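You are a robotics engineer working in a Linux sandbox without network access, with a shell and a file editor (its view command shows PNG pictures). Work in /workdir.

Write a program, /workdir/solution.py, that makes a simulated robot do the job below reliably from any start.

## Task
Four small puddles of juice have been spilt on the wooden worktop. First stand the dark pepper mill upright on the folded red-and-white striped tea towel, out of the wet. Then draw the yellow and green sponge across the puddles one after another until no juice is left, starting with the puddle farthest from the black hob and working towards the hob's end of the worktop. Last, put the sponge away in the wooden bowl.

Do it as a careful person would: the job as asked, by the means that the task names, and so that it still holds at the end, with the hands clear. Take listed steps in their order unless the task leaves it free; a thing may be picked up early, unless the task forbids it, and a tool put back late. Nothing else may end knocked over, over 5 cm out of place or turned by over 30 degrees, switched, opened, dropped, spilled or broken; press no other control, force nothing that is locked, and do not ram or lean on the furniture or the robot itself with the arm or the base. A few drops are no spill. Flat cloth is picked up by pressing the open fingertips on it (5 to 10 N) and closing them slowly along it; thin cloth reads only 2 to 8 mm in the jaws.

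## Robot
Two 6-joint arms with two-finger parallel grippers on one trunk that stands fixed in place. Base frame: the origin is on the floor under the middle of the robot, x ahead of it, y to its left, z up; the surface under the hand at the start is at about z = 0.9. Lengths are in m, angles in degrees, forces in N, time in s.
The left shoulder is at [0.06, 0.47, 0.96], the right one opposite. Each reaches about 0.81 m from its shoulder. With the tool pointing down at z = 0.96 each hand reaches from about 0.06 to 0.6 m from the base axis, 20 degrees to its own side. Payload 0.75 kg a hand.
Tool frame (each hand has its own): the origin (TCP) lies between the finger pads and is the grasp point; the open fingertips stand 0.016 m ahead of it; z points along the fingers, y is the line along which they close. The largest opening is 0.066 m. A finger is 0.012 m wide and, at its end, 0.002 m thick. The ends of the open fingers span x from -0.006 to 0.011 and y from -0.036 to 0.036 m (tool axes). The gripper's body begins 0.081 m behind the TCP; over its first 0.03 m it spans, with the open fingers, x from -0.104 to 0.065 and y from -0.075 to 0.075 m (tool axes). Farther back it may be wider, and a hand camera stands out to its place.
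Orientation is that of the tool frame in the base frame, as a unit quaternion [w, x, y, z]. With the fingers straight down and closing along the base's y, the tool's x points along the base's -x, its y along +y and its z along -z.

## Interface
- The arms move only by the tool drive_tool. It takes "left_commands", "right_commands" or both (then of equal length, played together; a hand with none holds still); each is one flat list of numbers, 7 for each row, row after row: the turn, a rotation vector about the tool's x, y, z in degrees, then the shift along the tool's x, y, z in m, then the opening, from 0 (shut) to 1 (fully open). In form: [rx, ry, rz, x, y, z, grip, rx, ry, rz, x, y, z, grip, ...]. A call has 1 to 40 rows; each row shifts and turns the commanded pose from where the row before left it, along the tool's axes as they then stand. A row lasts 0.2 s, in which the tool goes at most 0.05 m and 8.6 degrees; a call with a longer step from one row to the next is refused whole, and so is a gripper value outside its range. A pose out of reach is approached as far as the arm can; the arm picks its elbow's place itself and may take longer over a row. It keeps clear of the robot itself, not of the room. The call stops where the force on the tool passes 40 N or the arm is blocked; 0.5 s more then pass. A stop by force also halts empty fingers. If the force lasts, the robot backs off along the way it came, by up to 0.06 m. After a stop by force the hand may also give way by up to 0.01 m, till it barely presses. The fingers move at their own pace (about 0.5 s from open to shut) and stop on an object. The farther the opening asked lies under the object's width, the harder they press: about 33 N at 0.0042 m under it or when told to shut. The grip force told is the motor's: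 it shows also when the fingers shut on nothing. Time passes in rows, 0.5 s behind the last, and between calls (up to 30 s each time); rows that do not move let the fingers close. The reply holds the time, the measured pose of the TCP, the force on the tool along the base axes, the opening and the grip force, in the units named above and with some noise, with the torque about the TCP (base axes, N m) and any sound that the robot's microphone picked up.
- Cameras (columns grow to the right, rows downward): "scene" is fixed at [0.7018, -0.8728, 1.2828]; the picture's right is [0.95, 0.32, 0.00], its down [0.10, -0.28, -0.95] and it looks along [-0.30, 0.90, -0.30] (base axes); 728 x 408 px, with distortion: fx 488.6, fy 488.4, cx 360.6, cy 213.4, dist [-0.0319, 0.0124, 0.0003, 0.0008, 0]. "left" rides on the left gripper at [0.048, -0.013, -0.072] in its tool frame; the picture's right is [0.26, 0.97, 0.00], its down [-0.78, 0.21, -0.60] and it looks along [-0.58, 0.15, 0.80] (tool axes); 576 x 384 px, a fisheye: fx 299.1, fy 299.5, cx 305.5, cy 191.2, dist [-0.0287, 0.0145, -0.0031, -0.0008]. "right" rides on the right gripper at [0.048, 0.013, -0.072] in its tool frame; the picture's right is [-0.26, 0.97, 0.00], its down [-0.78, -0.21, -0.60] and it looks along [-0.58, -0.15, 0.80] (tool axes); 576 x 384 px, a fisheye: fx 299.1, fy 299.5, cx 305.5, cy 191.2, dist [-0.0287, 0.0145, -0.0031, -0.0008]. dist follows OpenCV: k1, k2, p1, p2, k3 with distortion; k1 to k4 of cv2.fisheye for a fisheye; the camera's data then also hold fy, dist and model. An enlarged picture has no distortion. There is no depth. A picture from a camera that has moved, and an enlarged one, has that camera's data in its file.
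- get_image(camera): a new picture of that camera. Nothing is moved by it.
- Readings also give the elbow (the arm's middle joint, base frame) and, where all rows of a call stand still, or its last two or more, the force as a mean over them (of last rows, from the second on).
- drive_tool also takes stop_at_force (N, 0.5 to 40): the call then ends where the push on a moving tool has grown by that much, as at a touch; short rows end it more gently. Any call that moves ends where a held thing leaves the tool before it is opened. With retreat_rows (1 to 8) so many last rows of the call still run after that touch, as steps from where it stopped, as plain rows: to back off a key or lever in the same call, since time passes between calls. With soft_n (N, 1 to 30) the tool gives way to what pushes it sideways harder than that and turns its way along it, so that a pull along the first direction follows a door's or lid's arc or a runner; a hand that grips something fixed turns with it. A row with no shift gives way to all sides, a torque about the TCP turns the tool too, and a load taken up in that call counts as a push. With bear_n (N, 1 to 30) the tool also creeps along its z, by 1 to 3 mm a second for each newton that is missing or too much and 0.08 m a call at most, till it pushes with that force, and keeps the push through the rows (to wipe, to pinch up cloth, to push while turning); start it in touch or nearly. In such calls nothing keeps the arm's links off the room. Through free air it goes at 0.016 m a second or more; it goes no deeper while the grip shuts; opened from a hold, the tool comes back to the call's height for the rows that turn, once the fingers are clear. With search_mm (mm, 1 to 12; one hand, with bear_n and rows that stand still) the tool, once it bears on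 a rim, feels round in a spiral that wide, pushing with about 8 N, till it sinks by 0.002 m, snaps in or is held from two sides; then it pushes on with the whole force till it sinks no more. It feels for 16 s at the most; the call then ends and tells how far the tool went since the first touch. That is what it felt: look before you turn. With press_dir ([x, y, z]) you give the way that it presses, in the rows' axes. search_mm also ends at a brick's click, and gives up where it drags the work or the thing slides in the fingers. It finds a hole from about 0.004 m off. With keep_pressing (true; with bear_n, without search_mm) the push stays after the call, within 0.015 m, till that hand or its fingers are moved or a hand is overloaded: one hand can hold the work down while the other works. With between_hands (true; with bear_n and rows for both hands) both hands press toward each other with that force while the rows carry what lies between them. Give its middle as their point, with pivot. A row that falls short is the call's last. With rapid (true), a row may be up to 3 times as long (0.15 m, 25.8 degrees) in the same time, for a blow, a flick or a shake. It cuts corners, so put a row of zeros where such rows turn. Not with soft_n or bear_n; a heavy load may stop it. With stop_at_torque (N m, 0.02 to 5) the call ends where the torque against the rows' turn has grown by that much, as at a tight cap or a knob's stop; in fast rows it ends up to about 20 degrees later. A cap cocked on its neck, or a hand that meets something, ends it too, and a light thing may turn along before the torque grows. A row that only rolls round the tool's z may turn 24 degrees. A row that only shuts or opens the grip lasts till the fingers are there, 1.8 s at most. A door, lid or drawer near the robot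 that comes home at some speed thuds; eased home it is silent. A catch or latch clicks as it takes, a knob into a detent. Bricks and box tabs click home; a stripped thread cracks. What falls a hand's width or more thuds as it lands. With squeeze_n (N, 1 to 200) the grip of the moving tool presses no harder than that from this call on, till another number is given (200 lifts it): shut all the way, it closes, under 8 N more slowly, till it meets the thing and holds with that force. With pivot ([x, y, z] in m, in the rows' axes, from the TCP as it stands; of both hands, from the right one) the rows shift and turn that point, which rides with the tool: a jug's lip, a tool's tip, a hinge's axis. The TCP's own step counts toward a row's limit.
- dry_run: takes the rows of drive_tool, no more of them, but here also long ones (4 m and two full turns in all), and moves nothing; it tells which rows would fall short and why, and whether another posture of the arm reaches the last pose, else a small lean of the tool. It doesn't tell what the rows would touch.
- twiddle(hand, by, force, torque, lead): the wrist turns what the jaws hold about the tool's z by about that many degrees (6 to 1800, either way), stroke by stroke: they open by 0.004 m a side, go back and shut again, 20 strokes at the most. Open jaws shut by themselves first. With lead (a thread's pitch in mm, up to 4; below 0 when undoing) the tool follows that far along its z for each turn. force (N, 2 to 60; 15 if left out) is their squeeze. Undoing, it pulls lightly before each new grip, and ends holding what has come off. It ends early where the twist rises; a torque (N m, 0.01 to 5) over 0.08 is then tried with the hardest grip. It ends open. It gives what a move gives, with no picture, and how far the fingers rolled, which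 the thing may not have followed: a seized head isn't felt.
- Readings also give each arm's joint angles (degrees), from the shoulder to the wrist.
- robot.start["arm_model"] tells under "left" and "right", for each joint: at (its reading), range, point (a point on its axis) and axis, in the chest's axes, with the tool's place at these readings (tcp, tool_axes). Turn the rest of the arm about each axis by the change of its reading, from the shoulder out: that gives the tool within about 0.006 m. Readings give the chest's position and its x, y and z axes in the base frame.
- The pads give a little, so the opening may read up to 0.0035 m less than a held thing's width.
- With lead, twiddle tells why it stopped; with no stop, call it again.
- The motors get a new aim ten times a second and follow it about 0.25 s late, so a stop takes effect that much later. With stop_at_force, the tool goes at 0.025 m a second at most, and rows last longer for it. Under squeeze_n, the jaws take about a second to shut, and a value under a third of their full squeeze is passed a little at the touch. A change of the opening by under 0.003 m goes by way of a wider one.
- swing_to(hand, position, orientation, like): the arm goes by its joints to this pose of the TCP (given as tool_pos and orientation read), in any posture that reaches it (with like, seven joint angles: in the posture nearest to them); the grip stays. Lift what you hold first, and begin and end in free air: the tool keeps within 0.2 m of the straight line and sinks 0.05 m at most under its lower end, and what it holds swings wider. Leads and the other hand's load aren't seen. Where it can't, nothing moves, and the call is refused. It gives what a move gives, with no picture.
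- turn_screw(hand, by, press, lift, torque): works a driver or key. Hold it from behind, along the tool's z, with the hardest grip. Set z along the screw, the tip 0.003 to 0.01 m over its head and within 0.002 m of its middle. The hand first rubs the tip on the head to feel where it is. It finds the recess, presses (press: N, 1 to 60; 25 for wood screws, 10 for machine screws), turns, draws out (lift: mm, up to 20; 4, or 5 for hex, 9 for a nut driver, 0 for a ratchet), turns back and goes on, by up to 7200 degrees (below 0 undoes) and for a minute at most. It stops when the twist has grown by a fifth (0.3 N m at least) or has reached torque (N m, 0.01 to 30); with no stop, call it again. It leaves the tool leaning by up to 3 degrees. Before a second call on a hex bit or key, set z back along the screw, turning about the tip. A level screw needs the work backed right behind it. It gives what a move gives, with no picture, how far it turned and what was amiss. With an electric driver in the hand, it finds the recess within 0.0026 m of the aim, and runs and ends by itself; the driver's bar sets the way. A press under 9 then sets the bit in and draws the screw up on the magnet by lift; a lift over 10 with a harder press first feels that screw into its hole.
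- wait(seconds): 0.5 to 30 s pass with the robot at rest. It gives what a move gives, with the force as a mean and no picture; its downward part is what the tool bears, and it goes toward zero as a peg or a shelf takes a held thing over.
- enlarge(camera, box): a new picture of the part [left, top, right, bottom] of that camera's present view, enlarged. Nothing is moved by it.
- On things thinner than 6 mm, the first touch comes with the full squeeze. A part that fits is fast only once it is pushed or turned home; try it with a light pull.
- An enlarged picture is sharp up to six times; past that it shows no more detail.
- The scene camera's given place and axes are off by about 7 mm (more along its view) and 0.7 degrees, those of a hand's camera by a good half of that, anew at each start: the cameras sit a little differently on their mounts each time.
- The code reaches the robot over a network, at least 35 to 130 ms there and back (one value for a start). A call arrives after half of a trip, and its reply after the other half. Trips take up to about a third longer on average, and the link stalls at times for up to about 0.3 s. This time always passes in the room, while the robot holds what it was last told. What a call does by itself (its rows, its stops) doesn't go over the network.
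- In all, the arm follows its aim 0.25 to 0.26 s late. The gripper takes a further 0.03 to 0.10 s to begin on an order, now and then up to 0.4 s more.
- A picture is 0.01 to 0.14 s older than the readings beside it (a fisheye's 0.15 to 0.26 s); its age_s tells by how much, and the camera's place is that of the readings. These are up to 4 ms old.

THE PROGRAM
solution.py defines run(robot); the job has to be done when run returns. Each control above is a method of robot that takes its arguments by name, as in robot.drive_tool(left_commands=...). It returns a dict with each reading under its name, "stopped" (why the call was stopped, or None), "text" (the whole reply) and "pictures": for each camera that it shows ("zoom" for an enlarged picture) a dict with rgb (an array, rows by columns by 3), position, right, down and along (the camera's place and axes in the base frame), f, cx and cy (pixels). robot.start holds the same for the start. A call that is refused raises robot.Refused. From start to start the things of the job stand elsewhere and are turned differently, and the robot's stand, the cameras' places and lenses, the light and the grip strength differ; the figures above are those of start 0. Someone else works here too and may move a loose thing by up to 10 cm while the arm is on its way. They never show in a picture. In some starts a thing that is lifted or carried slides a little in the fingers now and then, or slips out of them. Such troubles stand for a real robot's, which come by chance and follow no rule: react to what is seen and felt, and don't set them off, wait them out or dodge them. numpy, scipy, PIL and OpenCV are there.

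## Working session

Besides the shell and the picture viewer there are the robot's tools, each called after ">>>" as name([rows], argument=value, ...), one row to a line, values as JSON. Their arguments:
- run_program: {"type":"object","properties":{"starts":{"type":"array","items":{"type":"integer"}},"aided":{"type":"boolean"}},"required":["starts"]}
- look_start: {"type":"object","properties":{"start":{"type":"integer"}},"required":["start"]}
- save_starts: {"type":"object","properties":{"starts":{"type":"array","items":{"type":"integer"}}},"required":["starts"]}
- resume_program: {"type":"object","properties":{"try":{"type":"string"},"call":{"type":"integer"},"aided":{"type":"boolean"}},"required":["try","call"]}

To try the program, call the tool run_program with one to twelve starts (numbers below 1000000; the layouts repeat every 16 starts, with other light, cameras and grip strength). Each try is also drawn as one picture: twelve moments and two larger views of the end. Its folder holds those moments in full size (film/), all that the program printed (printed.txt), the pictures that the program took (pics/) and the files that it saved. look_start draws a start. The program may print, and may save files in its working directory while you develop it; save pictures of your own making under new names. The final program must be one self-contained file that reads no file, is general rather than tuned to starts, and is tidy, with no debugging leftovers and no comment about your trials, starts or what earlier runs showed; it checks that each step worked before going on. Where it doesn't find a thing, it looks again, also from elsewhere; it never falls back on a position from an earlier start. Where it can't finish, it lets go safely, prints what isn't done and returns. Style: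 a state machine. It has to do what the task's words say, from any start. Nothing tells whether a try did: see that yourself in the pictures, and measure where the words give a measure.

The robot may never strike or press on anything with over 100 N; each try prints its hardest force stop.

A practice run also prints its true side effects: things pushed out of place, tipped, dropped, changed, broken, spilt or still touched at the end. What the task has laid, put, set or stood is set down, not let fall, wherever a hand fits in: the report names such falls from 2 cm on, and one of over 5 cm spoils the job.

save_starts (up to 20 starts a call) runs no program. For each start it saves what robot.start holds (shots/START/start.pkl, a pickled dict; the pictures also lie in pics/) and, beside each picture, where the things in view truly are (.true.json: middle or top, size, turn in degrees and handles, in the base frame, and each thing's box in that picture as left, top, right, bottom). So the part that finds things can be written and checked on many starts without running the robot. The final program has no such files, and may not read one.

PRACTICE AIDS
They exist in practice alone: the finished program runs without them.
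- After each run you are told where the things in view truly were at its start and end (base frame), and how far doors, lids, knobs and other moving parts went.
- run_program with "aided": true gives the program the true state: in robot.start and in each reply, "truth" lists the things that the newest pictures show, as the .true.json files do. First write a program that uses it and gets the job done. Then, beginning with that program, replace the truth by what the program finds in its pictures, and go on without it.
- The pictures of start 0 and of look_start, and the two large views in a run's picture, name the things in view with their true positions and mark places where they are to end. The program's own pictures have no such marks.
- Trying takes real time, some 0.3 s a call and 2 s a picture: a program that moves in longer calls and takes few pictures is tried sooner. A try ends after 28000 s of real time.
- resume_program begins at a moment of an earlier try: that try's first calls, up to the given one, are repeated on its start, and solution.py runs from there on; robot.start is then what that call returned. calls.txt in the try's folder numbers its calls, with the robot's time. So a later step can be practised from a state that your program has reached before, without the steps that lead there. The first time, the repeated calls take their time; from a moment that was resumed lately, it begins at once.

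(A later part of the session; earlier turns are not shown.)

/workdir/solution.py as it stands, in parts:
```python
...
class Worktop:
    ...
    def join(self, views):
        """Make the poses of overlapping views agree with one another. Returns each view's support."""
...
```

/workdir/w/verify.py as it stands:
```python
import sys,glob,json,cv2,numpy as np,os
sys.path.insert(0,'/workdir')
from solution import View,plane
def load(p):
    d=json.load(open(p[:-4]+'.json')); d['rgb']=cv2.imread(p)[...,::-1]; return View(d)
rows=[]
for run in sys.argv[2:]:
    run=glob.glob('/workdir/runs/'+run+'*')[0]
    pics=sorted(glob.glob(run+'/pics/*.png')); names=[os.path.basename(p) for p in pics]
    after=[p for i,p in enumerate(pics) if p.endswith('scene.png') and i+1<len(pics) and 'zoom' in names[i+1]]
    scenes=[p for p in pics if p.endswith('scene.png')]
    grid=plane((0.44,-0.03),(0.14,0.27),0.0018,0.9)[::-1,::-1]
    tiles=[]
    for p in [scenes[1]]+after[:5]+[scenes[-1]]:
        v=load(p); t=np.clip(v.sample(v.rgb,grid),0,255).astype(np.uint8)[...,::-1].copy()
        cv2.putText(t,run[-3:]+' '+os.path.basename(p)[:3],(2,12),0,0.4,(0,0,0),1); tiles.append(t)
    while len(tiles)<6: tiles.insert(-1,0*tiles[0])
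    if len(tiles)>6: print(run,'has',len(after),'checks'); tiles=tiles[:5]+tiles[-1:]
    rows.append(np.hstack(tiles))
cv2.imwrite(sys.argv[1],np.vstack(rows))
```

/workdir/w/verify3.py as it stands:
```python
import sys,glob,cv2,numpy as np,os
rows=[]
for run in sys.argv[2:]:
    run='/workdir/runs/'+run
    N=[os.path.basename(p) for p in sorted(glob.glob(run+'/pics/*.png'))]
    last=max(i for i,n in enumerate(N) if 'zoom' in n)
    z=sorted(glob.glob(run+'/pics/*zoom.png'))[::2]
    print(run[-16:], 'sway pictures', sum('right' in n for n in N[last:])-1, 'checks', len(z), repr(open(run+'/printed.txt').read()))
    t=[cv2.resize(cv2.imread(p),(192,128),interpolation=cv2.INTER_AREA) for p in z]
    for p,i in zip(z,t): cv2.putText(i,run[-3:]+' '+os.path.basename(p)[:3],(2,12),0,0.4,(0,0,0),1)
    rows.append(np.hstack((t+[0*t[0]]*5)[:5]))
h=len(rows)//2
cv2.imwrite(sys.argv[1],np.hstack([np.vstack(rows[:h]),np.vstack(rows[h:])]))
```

View /workdir/w/a.png

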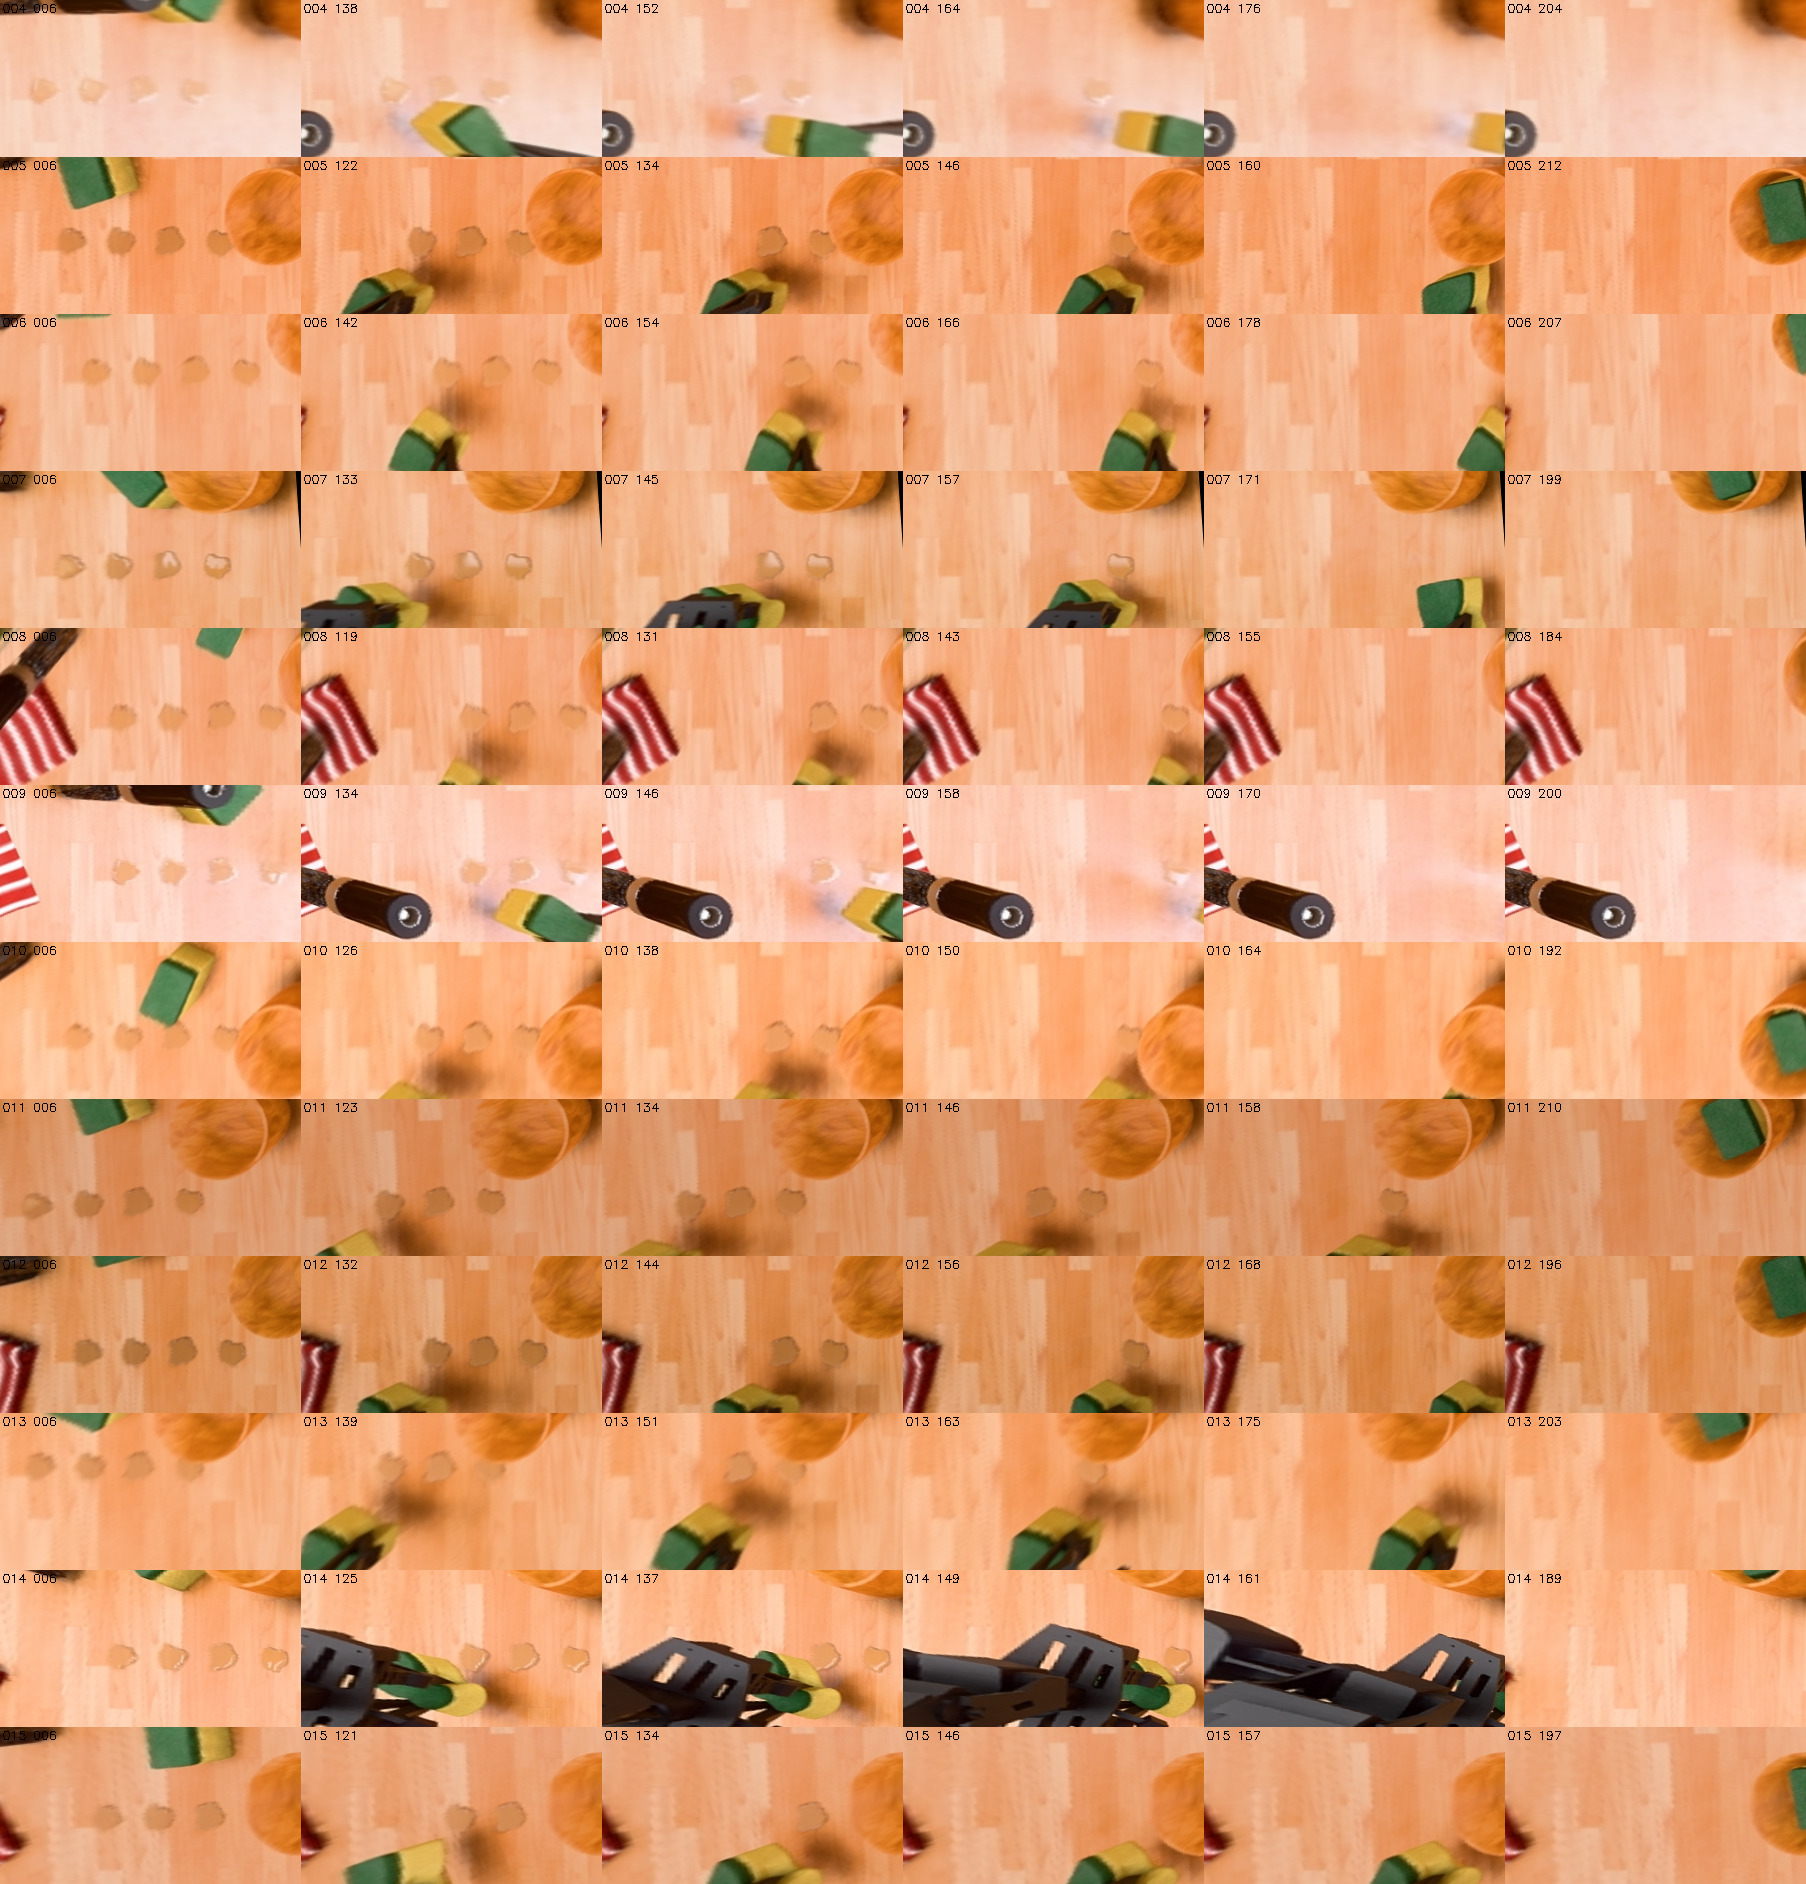

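View /workdir/w/b.png

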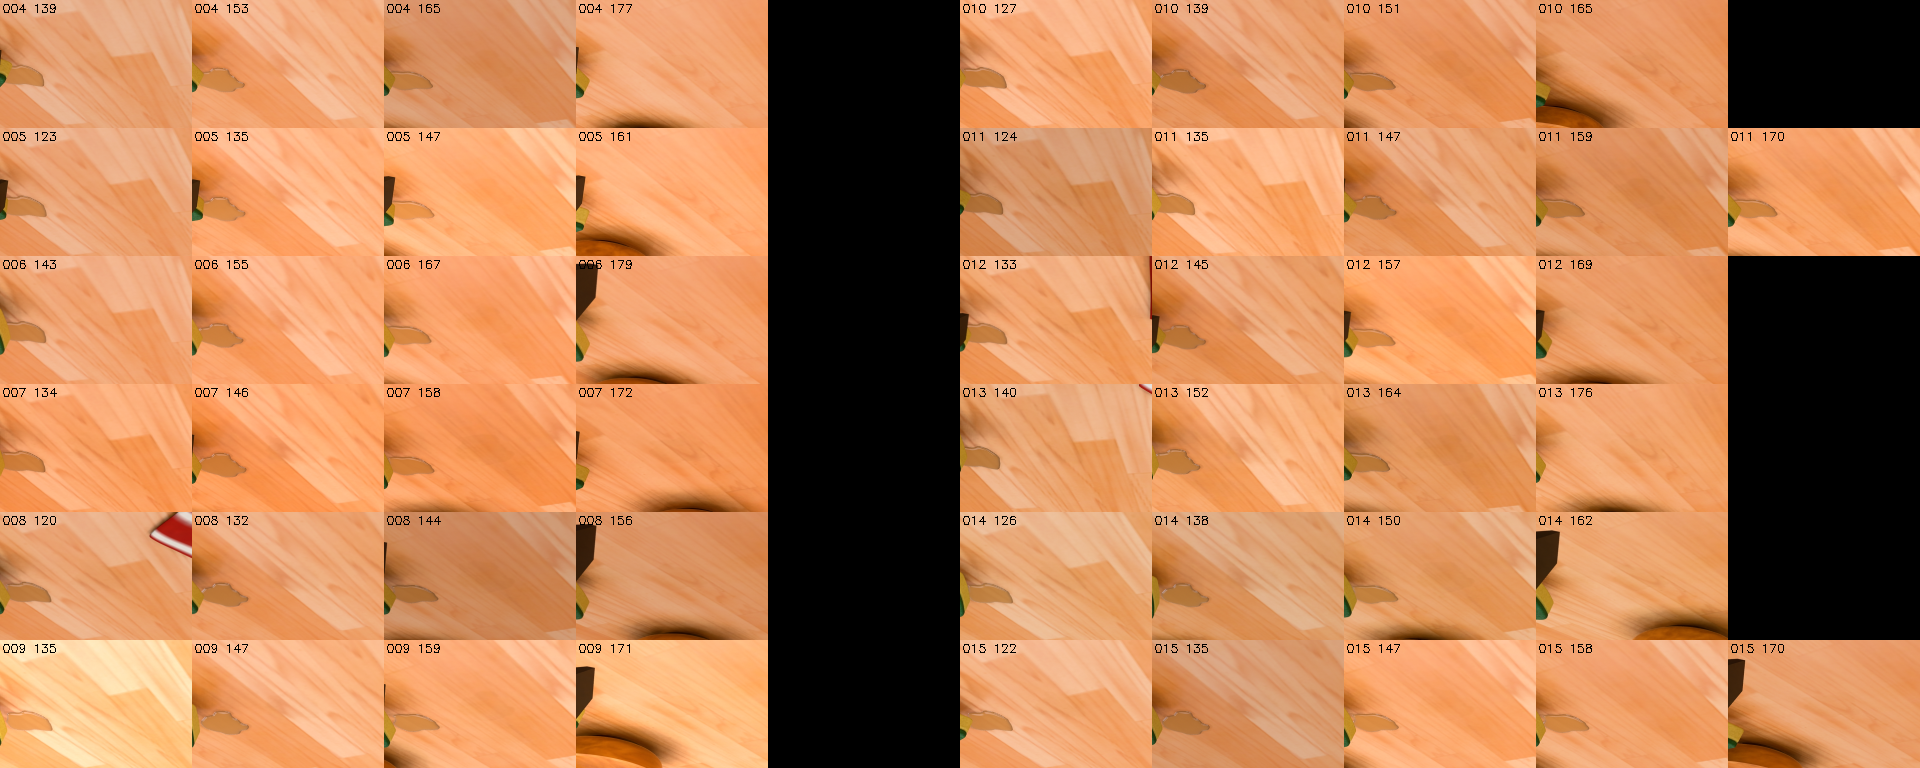

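>>> run_program(starts=[960016,960017,960018,960019,345600,345601,345602,345603,345608,345609,345611,345613])

```text
start 960016: the program ran to its end; ended at 244 s after 163 calls; force stops 0; side effects: none; picture: runs/077_start960016/film.png
truly, at the start (base frame, m): pepper mill middle [0.632, 0.222, 0.937], turned -40.0 degrees; folded tea towel middle [0.445, 0.328, 0.908], turned -1.0 degrees; sponge middle [0.632, -0.012, 0.916]; wooden bowl middle [0.581, -0.324, 0.931], turned -74.0 degrees
truly, at the end (base frame, m): pepper mill middle [0.453, 0.322, 0.954], turned -37.0 degrees; folded tea towel middle [0.445, 0.328, 0.908], turned 0.0 degrees; sponge middle [0.58, -0.328, 0.939]; wooden bowl middle [0.583, -0.323, 0.931], turned -75.0 degrees; head of the pepper mill middle [0.453, 0.322, 1.021], turned to 0.0 degrees (shut 0.0, open 360.0); kitchen scale tare button middle [0.584, -0.575, 0.919], slid to -0.0 (shut 0.0, open 0.002)
truly, parts that move: kitchen scale tare button slides from 0 (shut) to 2 (open) mm: -0 at the start, -0 to -0 on the way, -0 at the end; head of the pepper mill turns from 0 (shut) to 360 (open) degrees: 0 at the start, 0 to 0 on the way, 0 at the end; right double base unit door turns from 0 (shut) to 108 (open) degrees: 0 at the start, 0 to 0 on the way, 0 at the end
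Done.

start 960017: the program ran to its end; ended at 229 s after 160 calls; force stops 0; side effects: none; picture: runs/077_start960017/film.png
truly, at the start (base frame, m): pepper mill middle [0.632, 0.172, 0.937], turned -40.0 degrees; folded tea towel middle [0.466, 0.298, 0.908], turned -144.0 degrees; sponge middle [0.607, -0.064, 0.916]; wooden bowl middle [0.625, -0.279, 0.931], turned 102.0 degrees
truly, at the end (base frame, m): pepper mill middle [0.474, 0.296, 0.954], turned -36.0 degrees; folded tea towel middle [0.466, 0.298, 0.908], turned -144.0 degrees; sponge middle [0.626, -0.282, 0.939]; wooden bowl middle [0.629, -0.279, 0.931], turned 104.0 degrees; head of the pepper mill middle [0.474, 0.296, 1.021], turned to -0.0 degrees (shut 0.0, open 360.0); kitchen scale tare button middle [0.584, -0.625, 0.919], slid to -0.0 (shut 0.0, open 0.002)
truly, parts that move: kitchen scale tare button slides from 0 (shut) to 2 (open) mm: -0 at the start, -0 to -0 on the way, -0 at the end; head of the pepper mill turns from 0 (shut) to 360 (open) degrees: 0 at the start, 0 to 0 on the way, -0 at the end; right double base unit door turns from 0 (shut) to 108 (open) degrees: 0 at the start, 0 to 0 on the way, 0 at the end
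Done.

start 960018: the program ran to its end; ended at 282 s after 181 calls; force stops 0; side effects: none; picture: runs/077_start960018/film.png
truly, at the start (base frame, m): pepper mill middle [0.582, 0.272, 0.937], turned -40.0 degrees; folded tea towel middle [0.314, 0.436, 0.908], turned 119.0 degrees; sponge middle [0.534, 0.118, 0.916]; wooden bowl middle [0.508, -0.27, 0.931], turned 150.0 degrees; head of the pepper mill middle [0.582, 0.272, 1.004], turned to 0.0 degrees (shut 0.0, open 360.0); kitchen scale tare button middle [0.534, -0.525, 0.919], slid to -0.0 (shut 0.0, open 0.002); tied bunch of rosemary middle [0.659, 0.323, 1.055], turned -89.0 degrees; kitchen scale middle [0.62, -0.47, 0.909], turned -90.0 degrees; ramekin middle [0.57, -0.66, 0.923], turned -90.0 degrees; faceted glass middle [0.672, 0.313, 0.948], turned -40.0 degrees
truly, at the end (base frame, m): pepper mill middle [0.321, 0.44, 0.954], turned -25.0 degrees; folded tea towel middle [0.314, 0.436, 0.908], turned 119.0 degrees; sponge middle [0.508, -0.27, 0.937]; wooden bowl middle [0.508, -0.27, 0.931], turned 150.0 degrees; head of the pepper mill middle [0.321, 0.44, 1.021], turned to 0.0 degrees (shut 0.0, open 360.0); kitchen scale tare button middle [0.534, -0.525, 0.919], slid to -0.0 (shut 0.0, open 0.002); ramekin middle [0.57, -0.66, 0.923], turned -90.0 degrees; kitchen scale middle [0.62, -0.47, 0.909], turned -90.0 degrees
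truly, parts that move: head of the pepper mill turns from 0 (shut) to 360 (open) degrees: 0 at the start, 0 to 0 on the way, 0 at the end; kitchen scale tare button slides from 0 (shut) to 2 (open) mm: -0 at the start, -0 to -0 on the way, -0 at the end; right double base unit door turns from 0 (shut) to 108 (open) degrees: 0 at the start, 0 to 0 on the way, 0 at the end
Done.

start 960019: the program ran to its end; ended at 243 s after 175 calls; force stops 0; side effects: none; picture: runs/077_start960019/film.png
truly, at the start (base frame, m): pepper mill middle [0.582, 0.122, 0.937], turned -40.0 degrees; folded tea towel middle [0.386, 0.285, 0.908], turned -151.0 degrees; sponge middle [0.581, -0.177, 0.916]; wooden bowl middle [0.566, -0.352, 0.931], turned -99.0 degrees
truly, at the end (base frame, m): pepper mill middle [0.391, 0.282, 0.954], turned -36.0 degrees; folded tea towel middle [0.386, 0.285, 0.908], turned -151.0 degrees; sponge middle [0.57, -0.359, 0.941]; wooden bowl middle [0.566, -0.352, 0.931], turned -99.0 degrees; head of the pepper mill middle [0.391, 0.282, 1.021], turned to -0.0 degrees (shut 0.0, open 360.0); kitchen scale tare button middle [0.534, -0.675, 0.919], slid to -0.0 (shut 0.0, open 0.002)
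truly, parts that move: head of the pepper mill turns from 0 (shut) to 360 (open) degrees: 0 at the start, 0 to 0 on the way, -0 at the end; kitchen scale tare button slides from 0 (shut) to 2 (open) mm: -0 at the start, -0 to -0 on the way, -0 at the end; right double base unit door turns from 0 (shut) to 108 (open) degrees: 0 at the start, 0 to 0 on the way, 0 at the end
Done.

start 345600: the program ran to its end; ended at 242 s after 161 calls; force stops 0; side effects: none; picture: runs/077_start345600/film.png
truly, at the start (base frame, m): pepper mill middle [0.632, 0.222, 0.937], turned -40.0 degrees; folded tea towel middle [0.445, 0.328, 0.908], turned -1.0 degrees; sponge middle [0.632, -0.012, 0.916]; wooden bowl middle [0.581, -0.324, 0.931], turned -74.0 degrees
truly, at the end (base frame, m): pepper mill middle [0.452, 0.323, 0.954], turned -37.0 degrees; folded tea towel middle [0.445, 0.328, 0.908], turned -1.0 degrees; sponge middle [0.584, -0.319, 0.937]; wooden bowl middle [0.583, -0.323, 0.931], turned -74.0 degrees; head of the pepper mill middle [0.452, 0.323, 1.021], turned to 0.0 degrees (shut 0.0, open 360.0); kitchen scale tare button middle [0.584, -0.575, 0.919], slid to -0.0 (shut 0.0, open 0.002)
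truly, parts that move: head of the pepper mill turns from 0 (shut) to 360 (open) degrees: 0 at the start, 0 to 0 on the way, 0 at the end; kitchen scale tare button slides from 0 (shut) to 2 (open) mm: -0 at the start, -0 to -0 on the way, -0 at the end; right double base unit door turns from 0 (shut) to 108 (open) degrees: 0 at the start, 0 to 0 on the way, 0 at the end
Done.

start 345601: the program ran to its end; ended at 231 s after 160 calls; force stops 0; side effects: none; picture: runs/077_start345601/film.png
truly, at the start (base frame, m): pepper mill middle [0.632, 0.172, 0.937], turned -40.0 degrees; folded tea towel middle [0.466, 0.298, 0.908], turned -144.0 degrees; sponge middle [0.607, -0.064, 0.916]; wooden bowl middle [0.625, -0.279, 0.931], turned 102.0 degrees
truly, at the end (base frame, m): pepper mill middle [0.471, 0.297, 0.954], turned -37.0 degrees; folded tea towel middle [0.466, 0.298, 0.908], turned -144.0 degrees; sponge middle [0.622, -0.278, 0.937]; wooden bowl middle [0.625, -0.279, 0.931], turned 102.0 degrees; head of the pepper mill middle [0.471, 0.297, 1.021], turned to -0.0 degrees (shut 0.0, open 360.0); kitchen scale tare button middle [0.584, -0.625, 0.919], slid to -0.0 (shut 0.0, open 0.002)
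truly, parts that move: kitchen scale tare button slides from 0 (shut) to 2 (open) mm: -0 at the start, -0 to -0 on the way, -0 at the end; head of the pepper mill turns from 0 (shut) to 360 (open) degrees: 0 at the start, 0 to 0 on the way, -0 at the end; right double base unit door turns from 0 (shut) to 108 (open) degrees: 0 at the start, 0 to 0 on the way, 0 at the end; top drawer slides from 0 (shut) to 495 (open) mm: 0 at the start, 0 to 0 on the way, 0 at the end
Done.

start 345602: the program ran to its end; ended at 279 s after 183 calls; force stops 0; side effects: none; picture: runs/077_start345602/film.png
truly, at the start (base frame, m): pepper mill middle [0.582, 0.272, 0.937], turned -40.0 degrees; folded tea towel middle [0.314, 0.436, 0.908], turned 119.0 degrees; sponge middle [0.534, 0.118, 0.916]; wooden bowl middle [0.508, -0.27, 0.931], turned 150.0 degrees; kitchen scale tare button middle [0.534, -0.525, 0.919], slid to -0.0 (shut 0.0, open 0.002); kitchen scale middle [0.62, -0.47, 0.909], turned -90.0 degrees; ramekin middle [0.57, -0.66, 0.923], turned -90.0 degrees
truly, at the end (base frame, m): pepper mill middle [0.321, 0.441, 0.954], turned -25.0 degrees; folded tea towel middle [0.314, 0.436, 0.908], turned 119.0 degrees; sponge middle [0.51, -0.271, 0.937]; wooden bowl middle [0.508, -0.27, 0.931], turned 150.0 degrees; head of the pepper mill middle [0.321, 0.441, 1.021], turned to 0.0 degrees (shut 0.0, open 360.0); top of the pepper mill middle [0.321, 0.441, 0.989], turned -25.0 degrees; kitchen scale tare button middle [0.534, -0.525, 0.919], slid to -0.0 (shut 0.0, open 0.002); ramekin middle [0.57, -0.66, 0.923], turned -90.0 degrees; kitchen scale middle [0.62, -0.47, 0.909], turned -90.0 degrees
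truly, parts that move: kitchen scale tare button slides from 0 (shut) to 2 (open) mm: -0 at the start, -0 to -0 on the way, -0 at the end; head of the pepper mill turns from 0 (shut) to 360 (open) degrees: 0 at the start, 0 to 0 on the way, 0 at the end; right double base unit door turns from 0 (shut) to 108 (open) degrees: 0 at the start, 0 to 0 on the way, 0 at the end
Done.

start 345603: the program ran to its end; ended at 253 s after 175 calls; force stops 0; side effects: none; picture: runs/077_start345603/film.png
truly, at the start (base frame, m): pepper mill middle [0.582, 0.122, 0.937], turned -40.0 degrees; folded tea towel middle [0.386, 0.285, 0.908], turned -151.0 degrees; sponge middle [0.581, -0.177, 0.916]; wooden bowl middle [0.566, -0.352, 0.931], turned -98.0 degrees; head of the pepper mill middle [0.582, 0.122, 1.004], turned to 0.0 degrees (shut 0.0, open 360.0)
truly, at the end (base frame, m): pepper mill middle [0.39, 0.283, 0.954], turned -38.0 degrees; folded tea towel middle [0.386, 0.285, 0.908], turned -151.0 degrees; sponge middle [0.568, -0.353, 0.937]; wooden bowl middle [0.566, -0.352, 0.931], turned -98.0 degrees; head of the pepper mill middle [0.39, 0.283, 1.021], turned to 0.0 degrees (shut 0.0, open 360.0); top of the pepper mill middle [0.39, 0.283, 0.989], turned -38.0 degrees; kitchen scale tare button middle [0.534, -0.675, 0.919], slid to -0.0 (shut 0.0, open 0.002)
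truly, parts that move: head of the pepper mill turns from 0 (shut) to 360 (open) degrees: 0 at the start, 0 to 0 on the way, 0 at the end; kitchen scale tare button slides from 0 (shut) to 2 (open) mm: -0 at the start, -0 to -0 on the way, -0 at the end; right double base unit door turns from 0 (shut) to 108 (open) degrees: 0 at the start, 0 to 0 on the way, 0 at the end
Done.

start 345608: the program ran to its end; ended at 235 s after 158 calls; force stops 0; side effects: none; picture: runs/077_start345608/film.png
truly, at the start (base frame, m): pepper mill middle [0.582, 0.122, 0.937], turned -40.0 degrees; folded tea towel middle [0.401, 0.2, 0.908], turned 118.0 degrees; sponge middle [0.622, -0.183, 0.916]; wooden bowl middle [0.575, -0.37, 0.931], turned -173.0 degrees; head of the pepper mill middle [0.582, 0.122, 1.004], turned to 0.0 degrees (shut 0.0, open 360.0)
truly, at the end (base frame, m): pepper mill middle [0.399, 0.198, 0.954], turned -46.0 degrees; folded tea towel middle [0.401, 0.2, 0.908], turned 118.0 degrees; sponge middle [0.574, -0.371, 0.937]; wooden bowl middle [0.577, -0.37, 0.931], turned -172.0 degrees; head of the pepper mill middle [0.399, 0.198, 1.021], turned to -0.0 degrees (shut 0.0, open 360.0); kitchen scale tare button middle [0.534, -0.675, 0.919], slid to -0.0 (shut 0.0, open 0.002)
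truly, parts that move: head of the pepper mill turns from 0 (shut) to 360 (open) degrees: 0 at the start, 0 to 0 on the way, -0 at the end; kitchen scale tare button slides from 0 (shut) to 2 (open) mm: -0 at the start, -0 to -0 on the way, -0 at the end; right double base unit door turns from 0 (shut) to 108 (open) degrees: 0 at the start, 0 to 0 on the way, 0 at the end
Done.

start 345609: the program ran to its end; ended at 264 s after 175 calls; force stops 0; side effects: none; picture: runs/077_start345609/film.png
truly, at the start (base frame, m): pepper mill middle [0.582, 0.122, 0.937], turned -40.0 degrees; folded tea towel middle [0.409, 0.296, 0.908], turned 23.0 degrees; sponge middle [0.563, -0.11, 0.916]; wooden bowl middle [0.471, -0.399, 0.931], turned -3.0 degrees
truly, at the end (base frame, m): pepper mill middle [0.413, 0.292, 0.954], turned -34.0 degrees; folded tea towel middle [0.409, 0.296, 0.908], turned 23.0 degrees; sponge middle [0.469, -0.39, 0.94]; wooden bowl middle [0.471, -0.399, 0.931], turned -3.0 degrees; head of the pepper mill middle [0.413, 0.292, 1.021], turned to -0.0 degrees (shut 0.0, open 360.0); kitchen scale tare button middle [0.534, -0.675, 0.919], slid to -0.0 (shut 0.0, open 0.002)
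truly, parts that move: head of the pepper mill turns from 0 (shut) to 360 (open) degrees: 0 at the start, 0 to 0 on the way, -0 at the end; kitchen scale tare button slides from 0 (shut) to 2 (open) mm: -0 at the start, -0 to -0 on the way, -0 at the end; right double base unit door turns from 0 (shut) to 108 (open) degrees: 0 at the start, 0 to 0 on the way, 0 at the end
Done.

start 345611: the program ran to its end; ended at 276 s after 188 calls; force stops 0; side effects: none; picture: runs/077_start345611/film.png
truly, at the start (base frame, m): pepper mill middle [0.582, 0.272, 0.937], turned -40.0 degrees; folded tea towel middle [0.357, 0.408, 0.908], turned -158.0 degrees; sponge middle [0.618, 0.003, 0.916]; wooden bowl middle [0.584, -0.244, 0.931], turned -89.0 degrees; head of the pepper mill middle [0.582, 0.272, 1.004], turned to 0.0 degrees (shut 0.0, open 360.0); tied bunch of rosemary middle [0.659, 0.323, 1.055], turned -89.0 degrees
truly, at the end (base frame, m): pepper mill middle [0.351, 0.397, 0.954], turned -32.0 degrees; folded tea towel middle [0.357, 0.408, 0.908], turned -158.0 degrees; sponge middle [0.591, -0.245, 0.937]; wooden bowl middle [0.587, -0.245, 0.931], turned -86.0 degrees; head of the pepper mill middle [0.351, 0.397, 1.021], turned to 0.0 degrees (shut 0.0, open 360.0); kitchen scale tare button middle [0.534, -0.525, 0.919], slid to -0.0 (shut 0.0, open 0.002); ramekin middle [0.57, -0.66, 0.923], turned -90.0 degrees; kitchen scale middle [0.62, -0.47, 0.909], turned -90.0 degrees
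truly, parts that move: head of the pepper mill turns from 0 (shut) to 360 (open) degrees: 0 at the start, 0 to 0 on the way, 0 at the end; kitchen scale tare button slides from 0 (shut) to 2 (open) mm: -0 at the start, -0 to -0 on the way, -0 at the end; right double base unit door turns from 0 (shut) to 108 (open) degrees: 0 at the start, 0 to 0 on the way, 0 at the end
Done.

start 345613: the program ran to its end; ended at 261 s after 178 calls; force stops 0; side effects: none; picture: runs/077_start345613/film.png
truly, at the start (base frame, m): pepper mill middle [0.632, 0.272, 0.937], turned -40.0 degrees; folded tea towel middle [0.385, 0.37, 0.908], turned -49.0 degrees; sponge middle [0.617, 0.036, 0.916]; wooden bowl middle [0.635, -0.222, 0.931], turned -81.0 degrees
truly, at the end (base frame, m): pepper mill middle [0.386, 0.368, 0.954], turned -38.0 degrees; folded tea towel middle [0.385, 0.37, 0.908], turned -49.0 degrees; sponge middle [0.637, -0.222, 0.937]; wooden bowl middle [0.636, -0.222, 0.931], turned -81.0 degrees; head of the pepper mill middle [0.386, 0.368, 1.021], turned to -0.0 degrees (shut 0.0, open 360.0); top of the pepper mill middle [0.386, 0.368, 0.989], turned -38.0 degrees; kitchen scale tare button middle [0.584, -0.525, 0.919], slid to -0.0 (shut 0.0, open 0.002)
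truly, parts that move: kitchen scale tare button slides from 0 (shut) to 2 (open) mm: -0 at the start, -0 to -0 on the way, -0 at the end; head of the pepper mill turns from 0 (shut) to 360 (open) degrees: 0 at the start, 0 to 0 on the way, -0 at the end; right double base unit door turns from 0 (shut) to 108 (open) degrees: 0 at the start, 0 to 0 on the way, 0 at the end
Done.
```

```bash
cd /workdir; A=$(ls runs | grep ^077); python3 w/verify.py w/a.png $A; python3 w/verify3.py w/b.png $A; md5sum solution.py w/final_v7.py runs/077_start345613/solution.py runs/076_start960004/solution.py; grep -nE "dbg|peek|truth|open\(|pickle|sleep" solution.py; python3 - <<'E'
import glob,cv2,numpy as np,os
rows=[]
for run in sorted(glob.glob('/workdir/runs/07[67]_*')):
    P=sorted(glob.glob(run+'/pics/*.png')); N=[os.path.basename(p) for p in P]
    last=max(i for i,n in enumerate(N) if 'zoom' in n); first=min(i for i,n in enumerate(N) if 'zoom' in n)
    print(run[-6:], ''.join(n[4] for n in N[14:first]))
    R=[p for p in P[last:] if 'right' in p][:-1]
    if len(R)>2:
        T=[]
        for f in R[:8]:
            t=cv2.resize(cv2.imread(f),(240,160),interpolation=cv2.INTER_AREA); cv2.putText(t,run[-6:]+' '+os.path.basename(f)[:3],(2,155),0,0.5,(0,255,255),1); T.append(t)
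        rows.append(np.hstack((T+[0*T[0]]*8)[:8]))
cv2.imwrite('/workdir/w/c.png',np.vstack(rows))
E
```

```text
/workdir/runs/077_start345611 has 6 checks
/077_start345600 sway pictures 2 checks 4 'Done.\n'
/077_start345601 sway pictures 2 checks 4 'Done.\n'
/077_start345602 sway pictures 2 checks 4 'Done.\n'
/077_start345603 sway pictures 2 checks 4 'Done.\n'
/077_start345608 sway pictures 2 checks 4 'Done.\n'
/077_start345609 sway pictures 3 checks 4 'Done.\n'
/077_start345611 sway pictures 2 checks 6 'Done.\n'
/077_start345613 sway pictures 2 checks 4 'Done.\n'
/077_start960016 sway pictures 3 checks 4 'Done.\n'
/077_start960017 sway pictures 2 checks 4 'Done.\n'
/077_start960018 sway pictures 2 checks 4 'Done.\n'
/077_start960019 sway pictures 2 checks 4 'Done.\n'
838cce9cd5595c0bbac1dca80cace7c1  solution.py
838cce9cd5595c0bbac1dca80cace7c1  w/final_v7.py
838cce9cd5595c0bbac1dca80cace7c1  runs/077_start345613/solution.py
838cce9cd5595c0bbac1dca80cace7c1  runs/076_start960004/solution.py
960004 lllllllllllllllrsllrsrrrrrls
960005 lllllllllllllrsllrsrrls
960006 llllllllllllllllrsllrslllrrls
960007 llllllllllllrsllrsrrrrrls
960008 llllllllllllrsllrsrrls
960009 lllllllllllllrsllrsrrrrrls
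960010 lllllllllllllllrsllrsrrls
960011 llllllllllllllrsllrsrrls
960012 llllllllllllrsllrsrrrrrls
960013 llllllllllllllrsllrslllrrls
960014 lllllllllllllllrsllrsrrls
960015 lllllllllllllrsllrsrrls
345600 llllllllllllrsllrsrrls
345601 llllllllllllrsllrsrrls
345602 llllllllllllllllrsllrsrrrrrls
345603 llllllllllllllrsllrsrrrrrls
345608 lllllllllllrsllrsrrls
345609 lllllllllllllrsllrsrrrrrls
345611 llllllllllllllrsllrsrrls
345613 llllllllllllllrsllrslllrrls
960016 llllllllllllrsllrsrrls
960017 llllllllllllrsllrsrrls
960018 llllllllllllllllrsllrsrrrrrls
960019 llllllllllllllrsllrsrrrrrls
```

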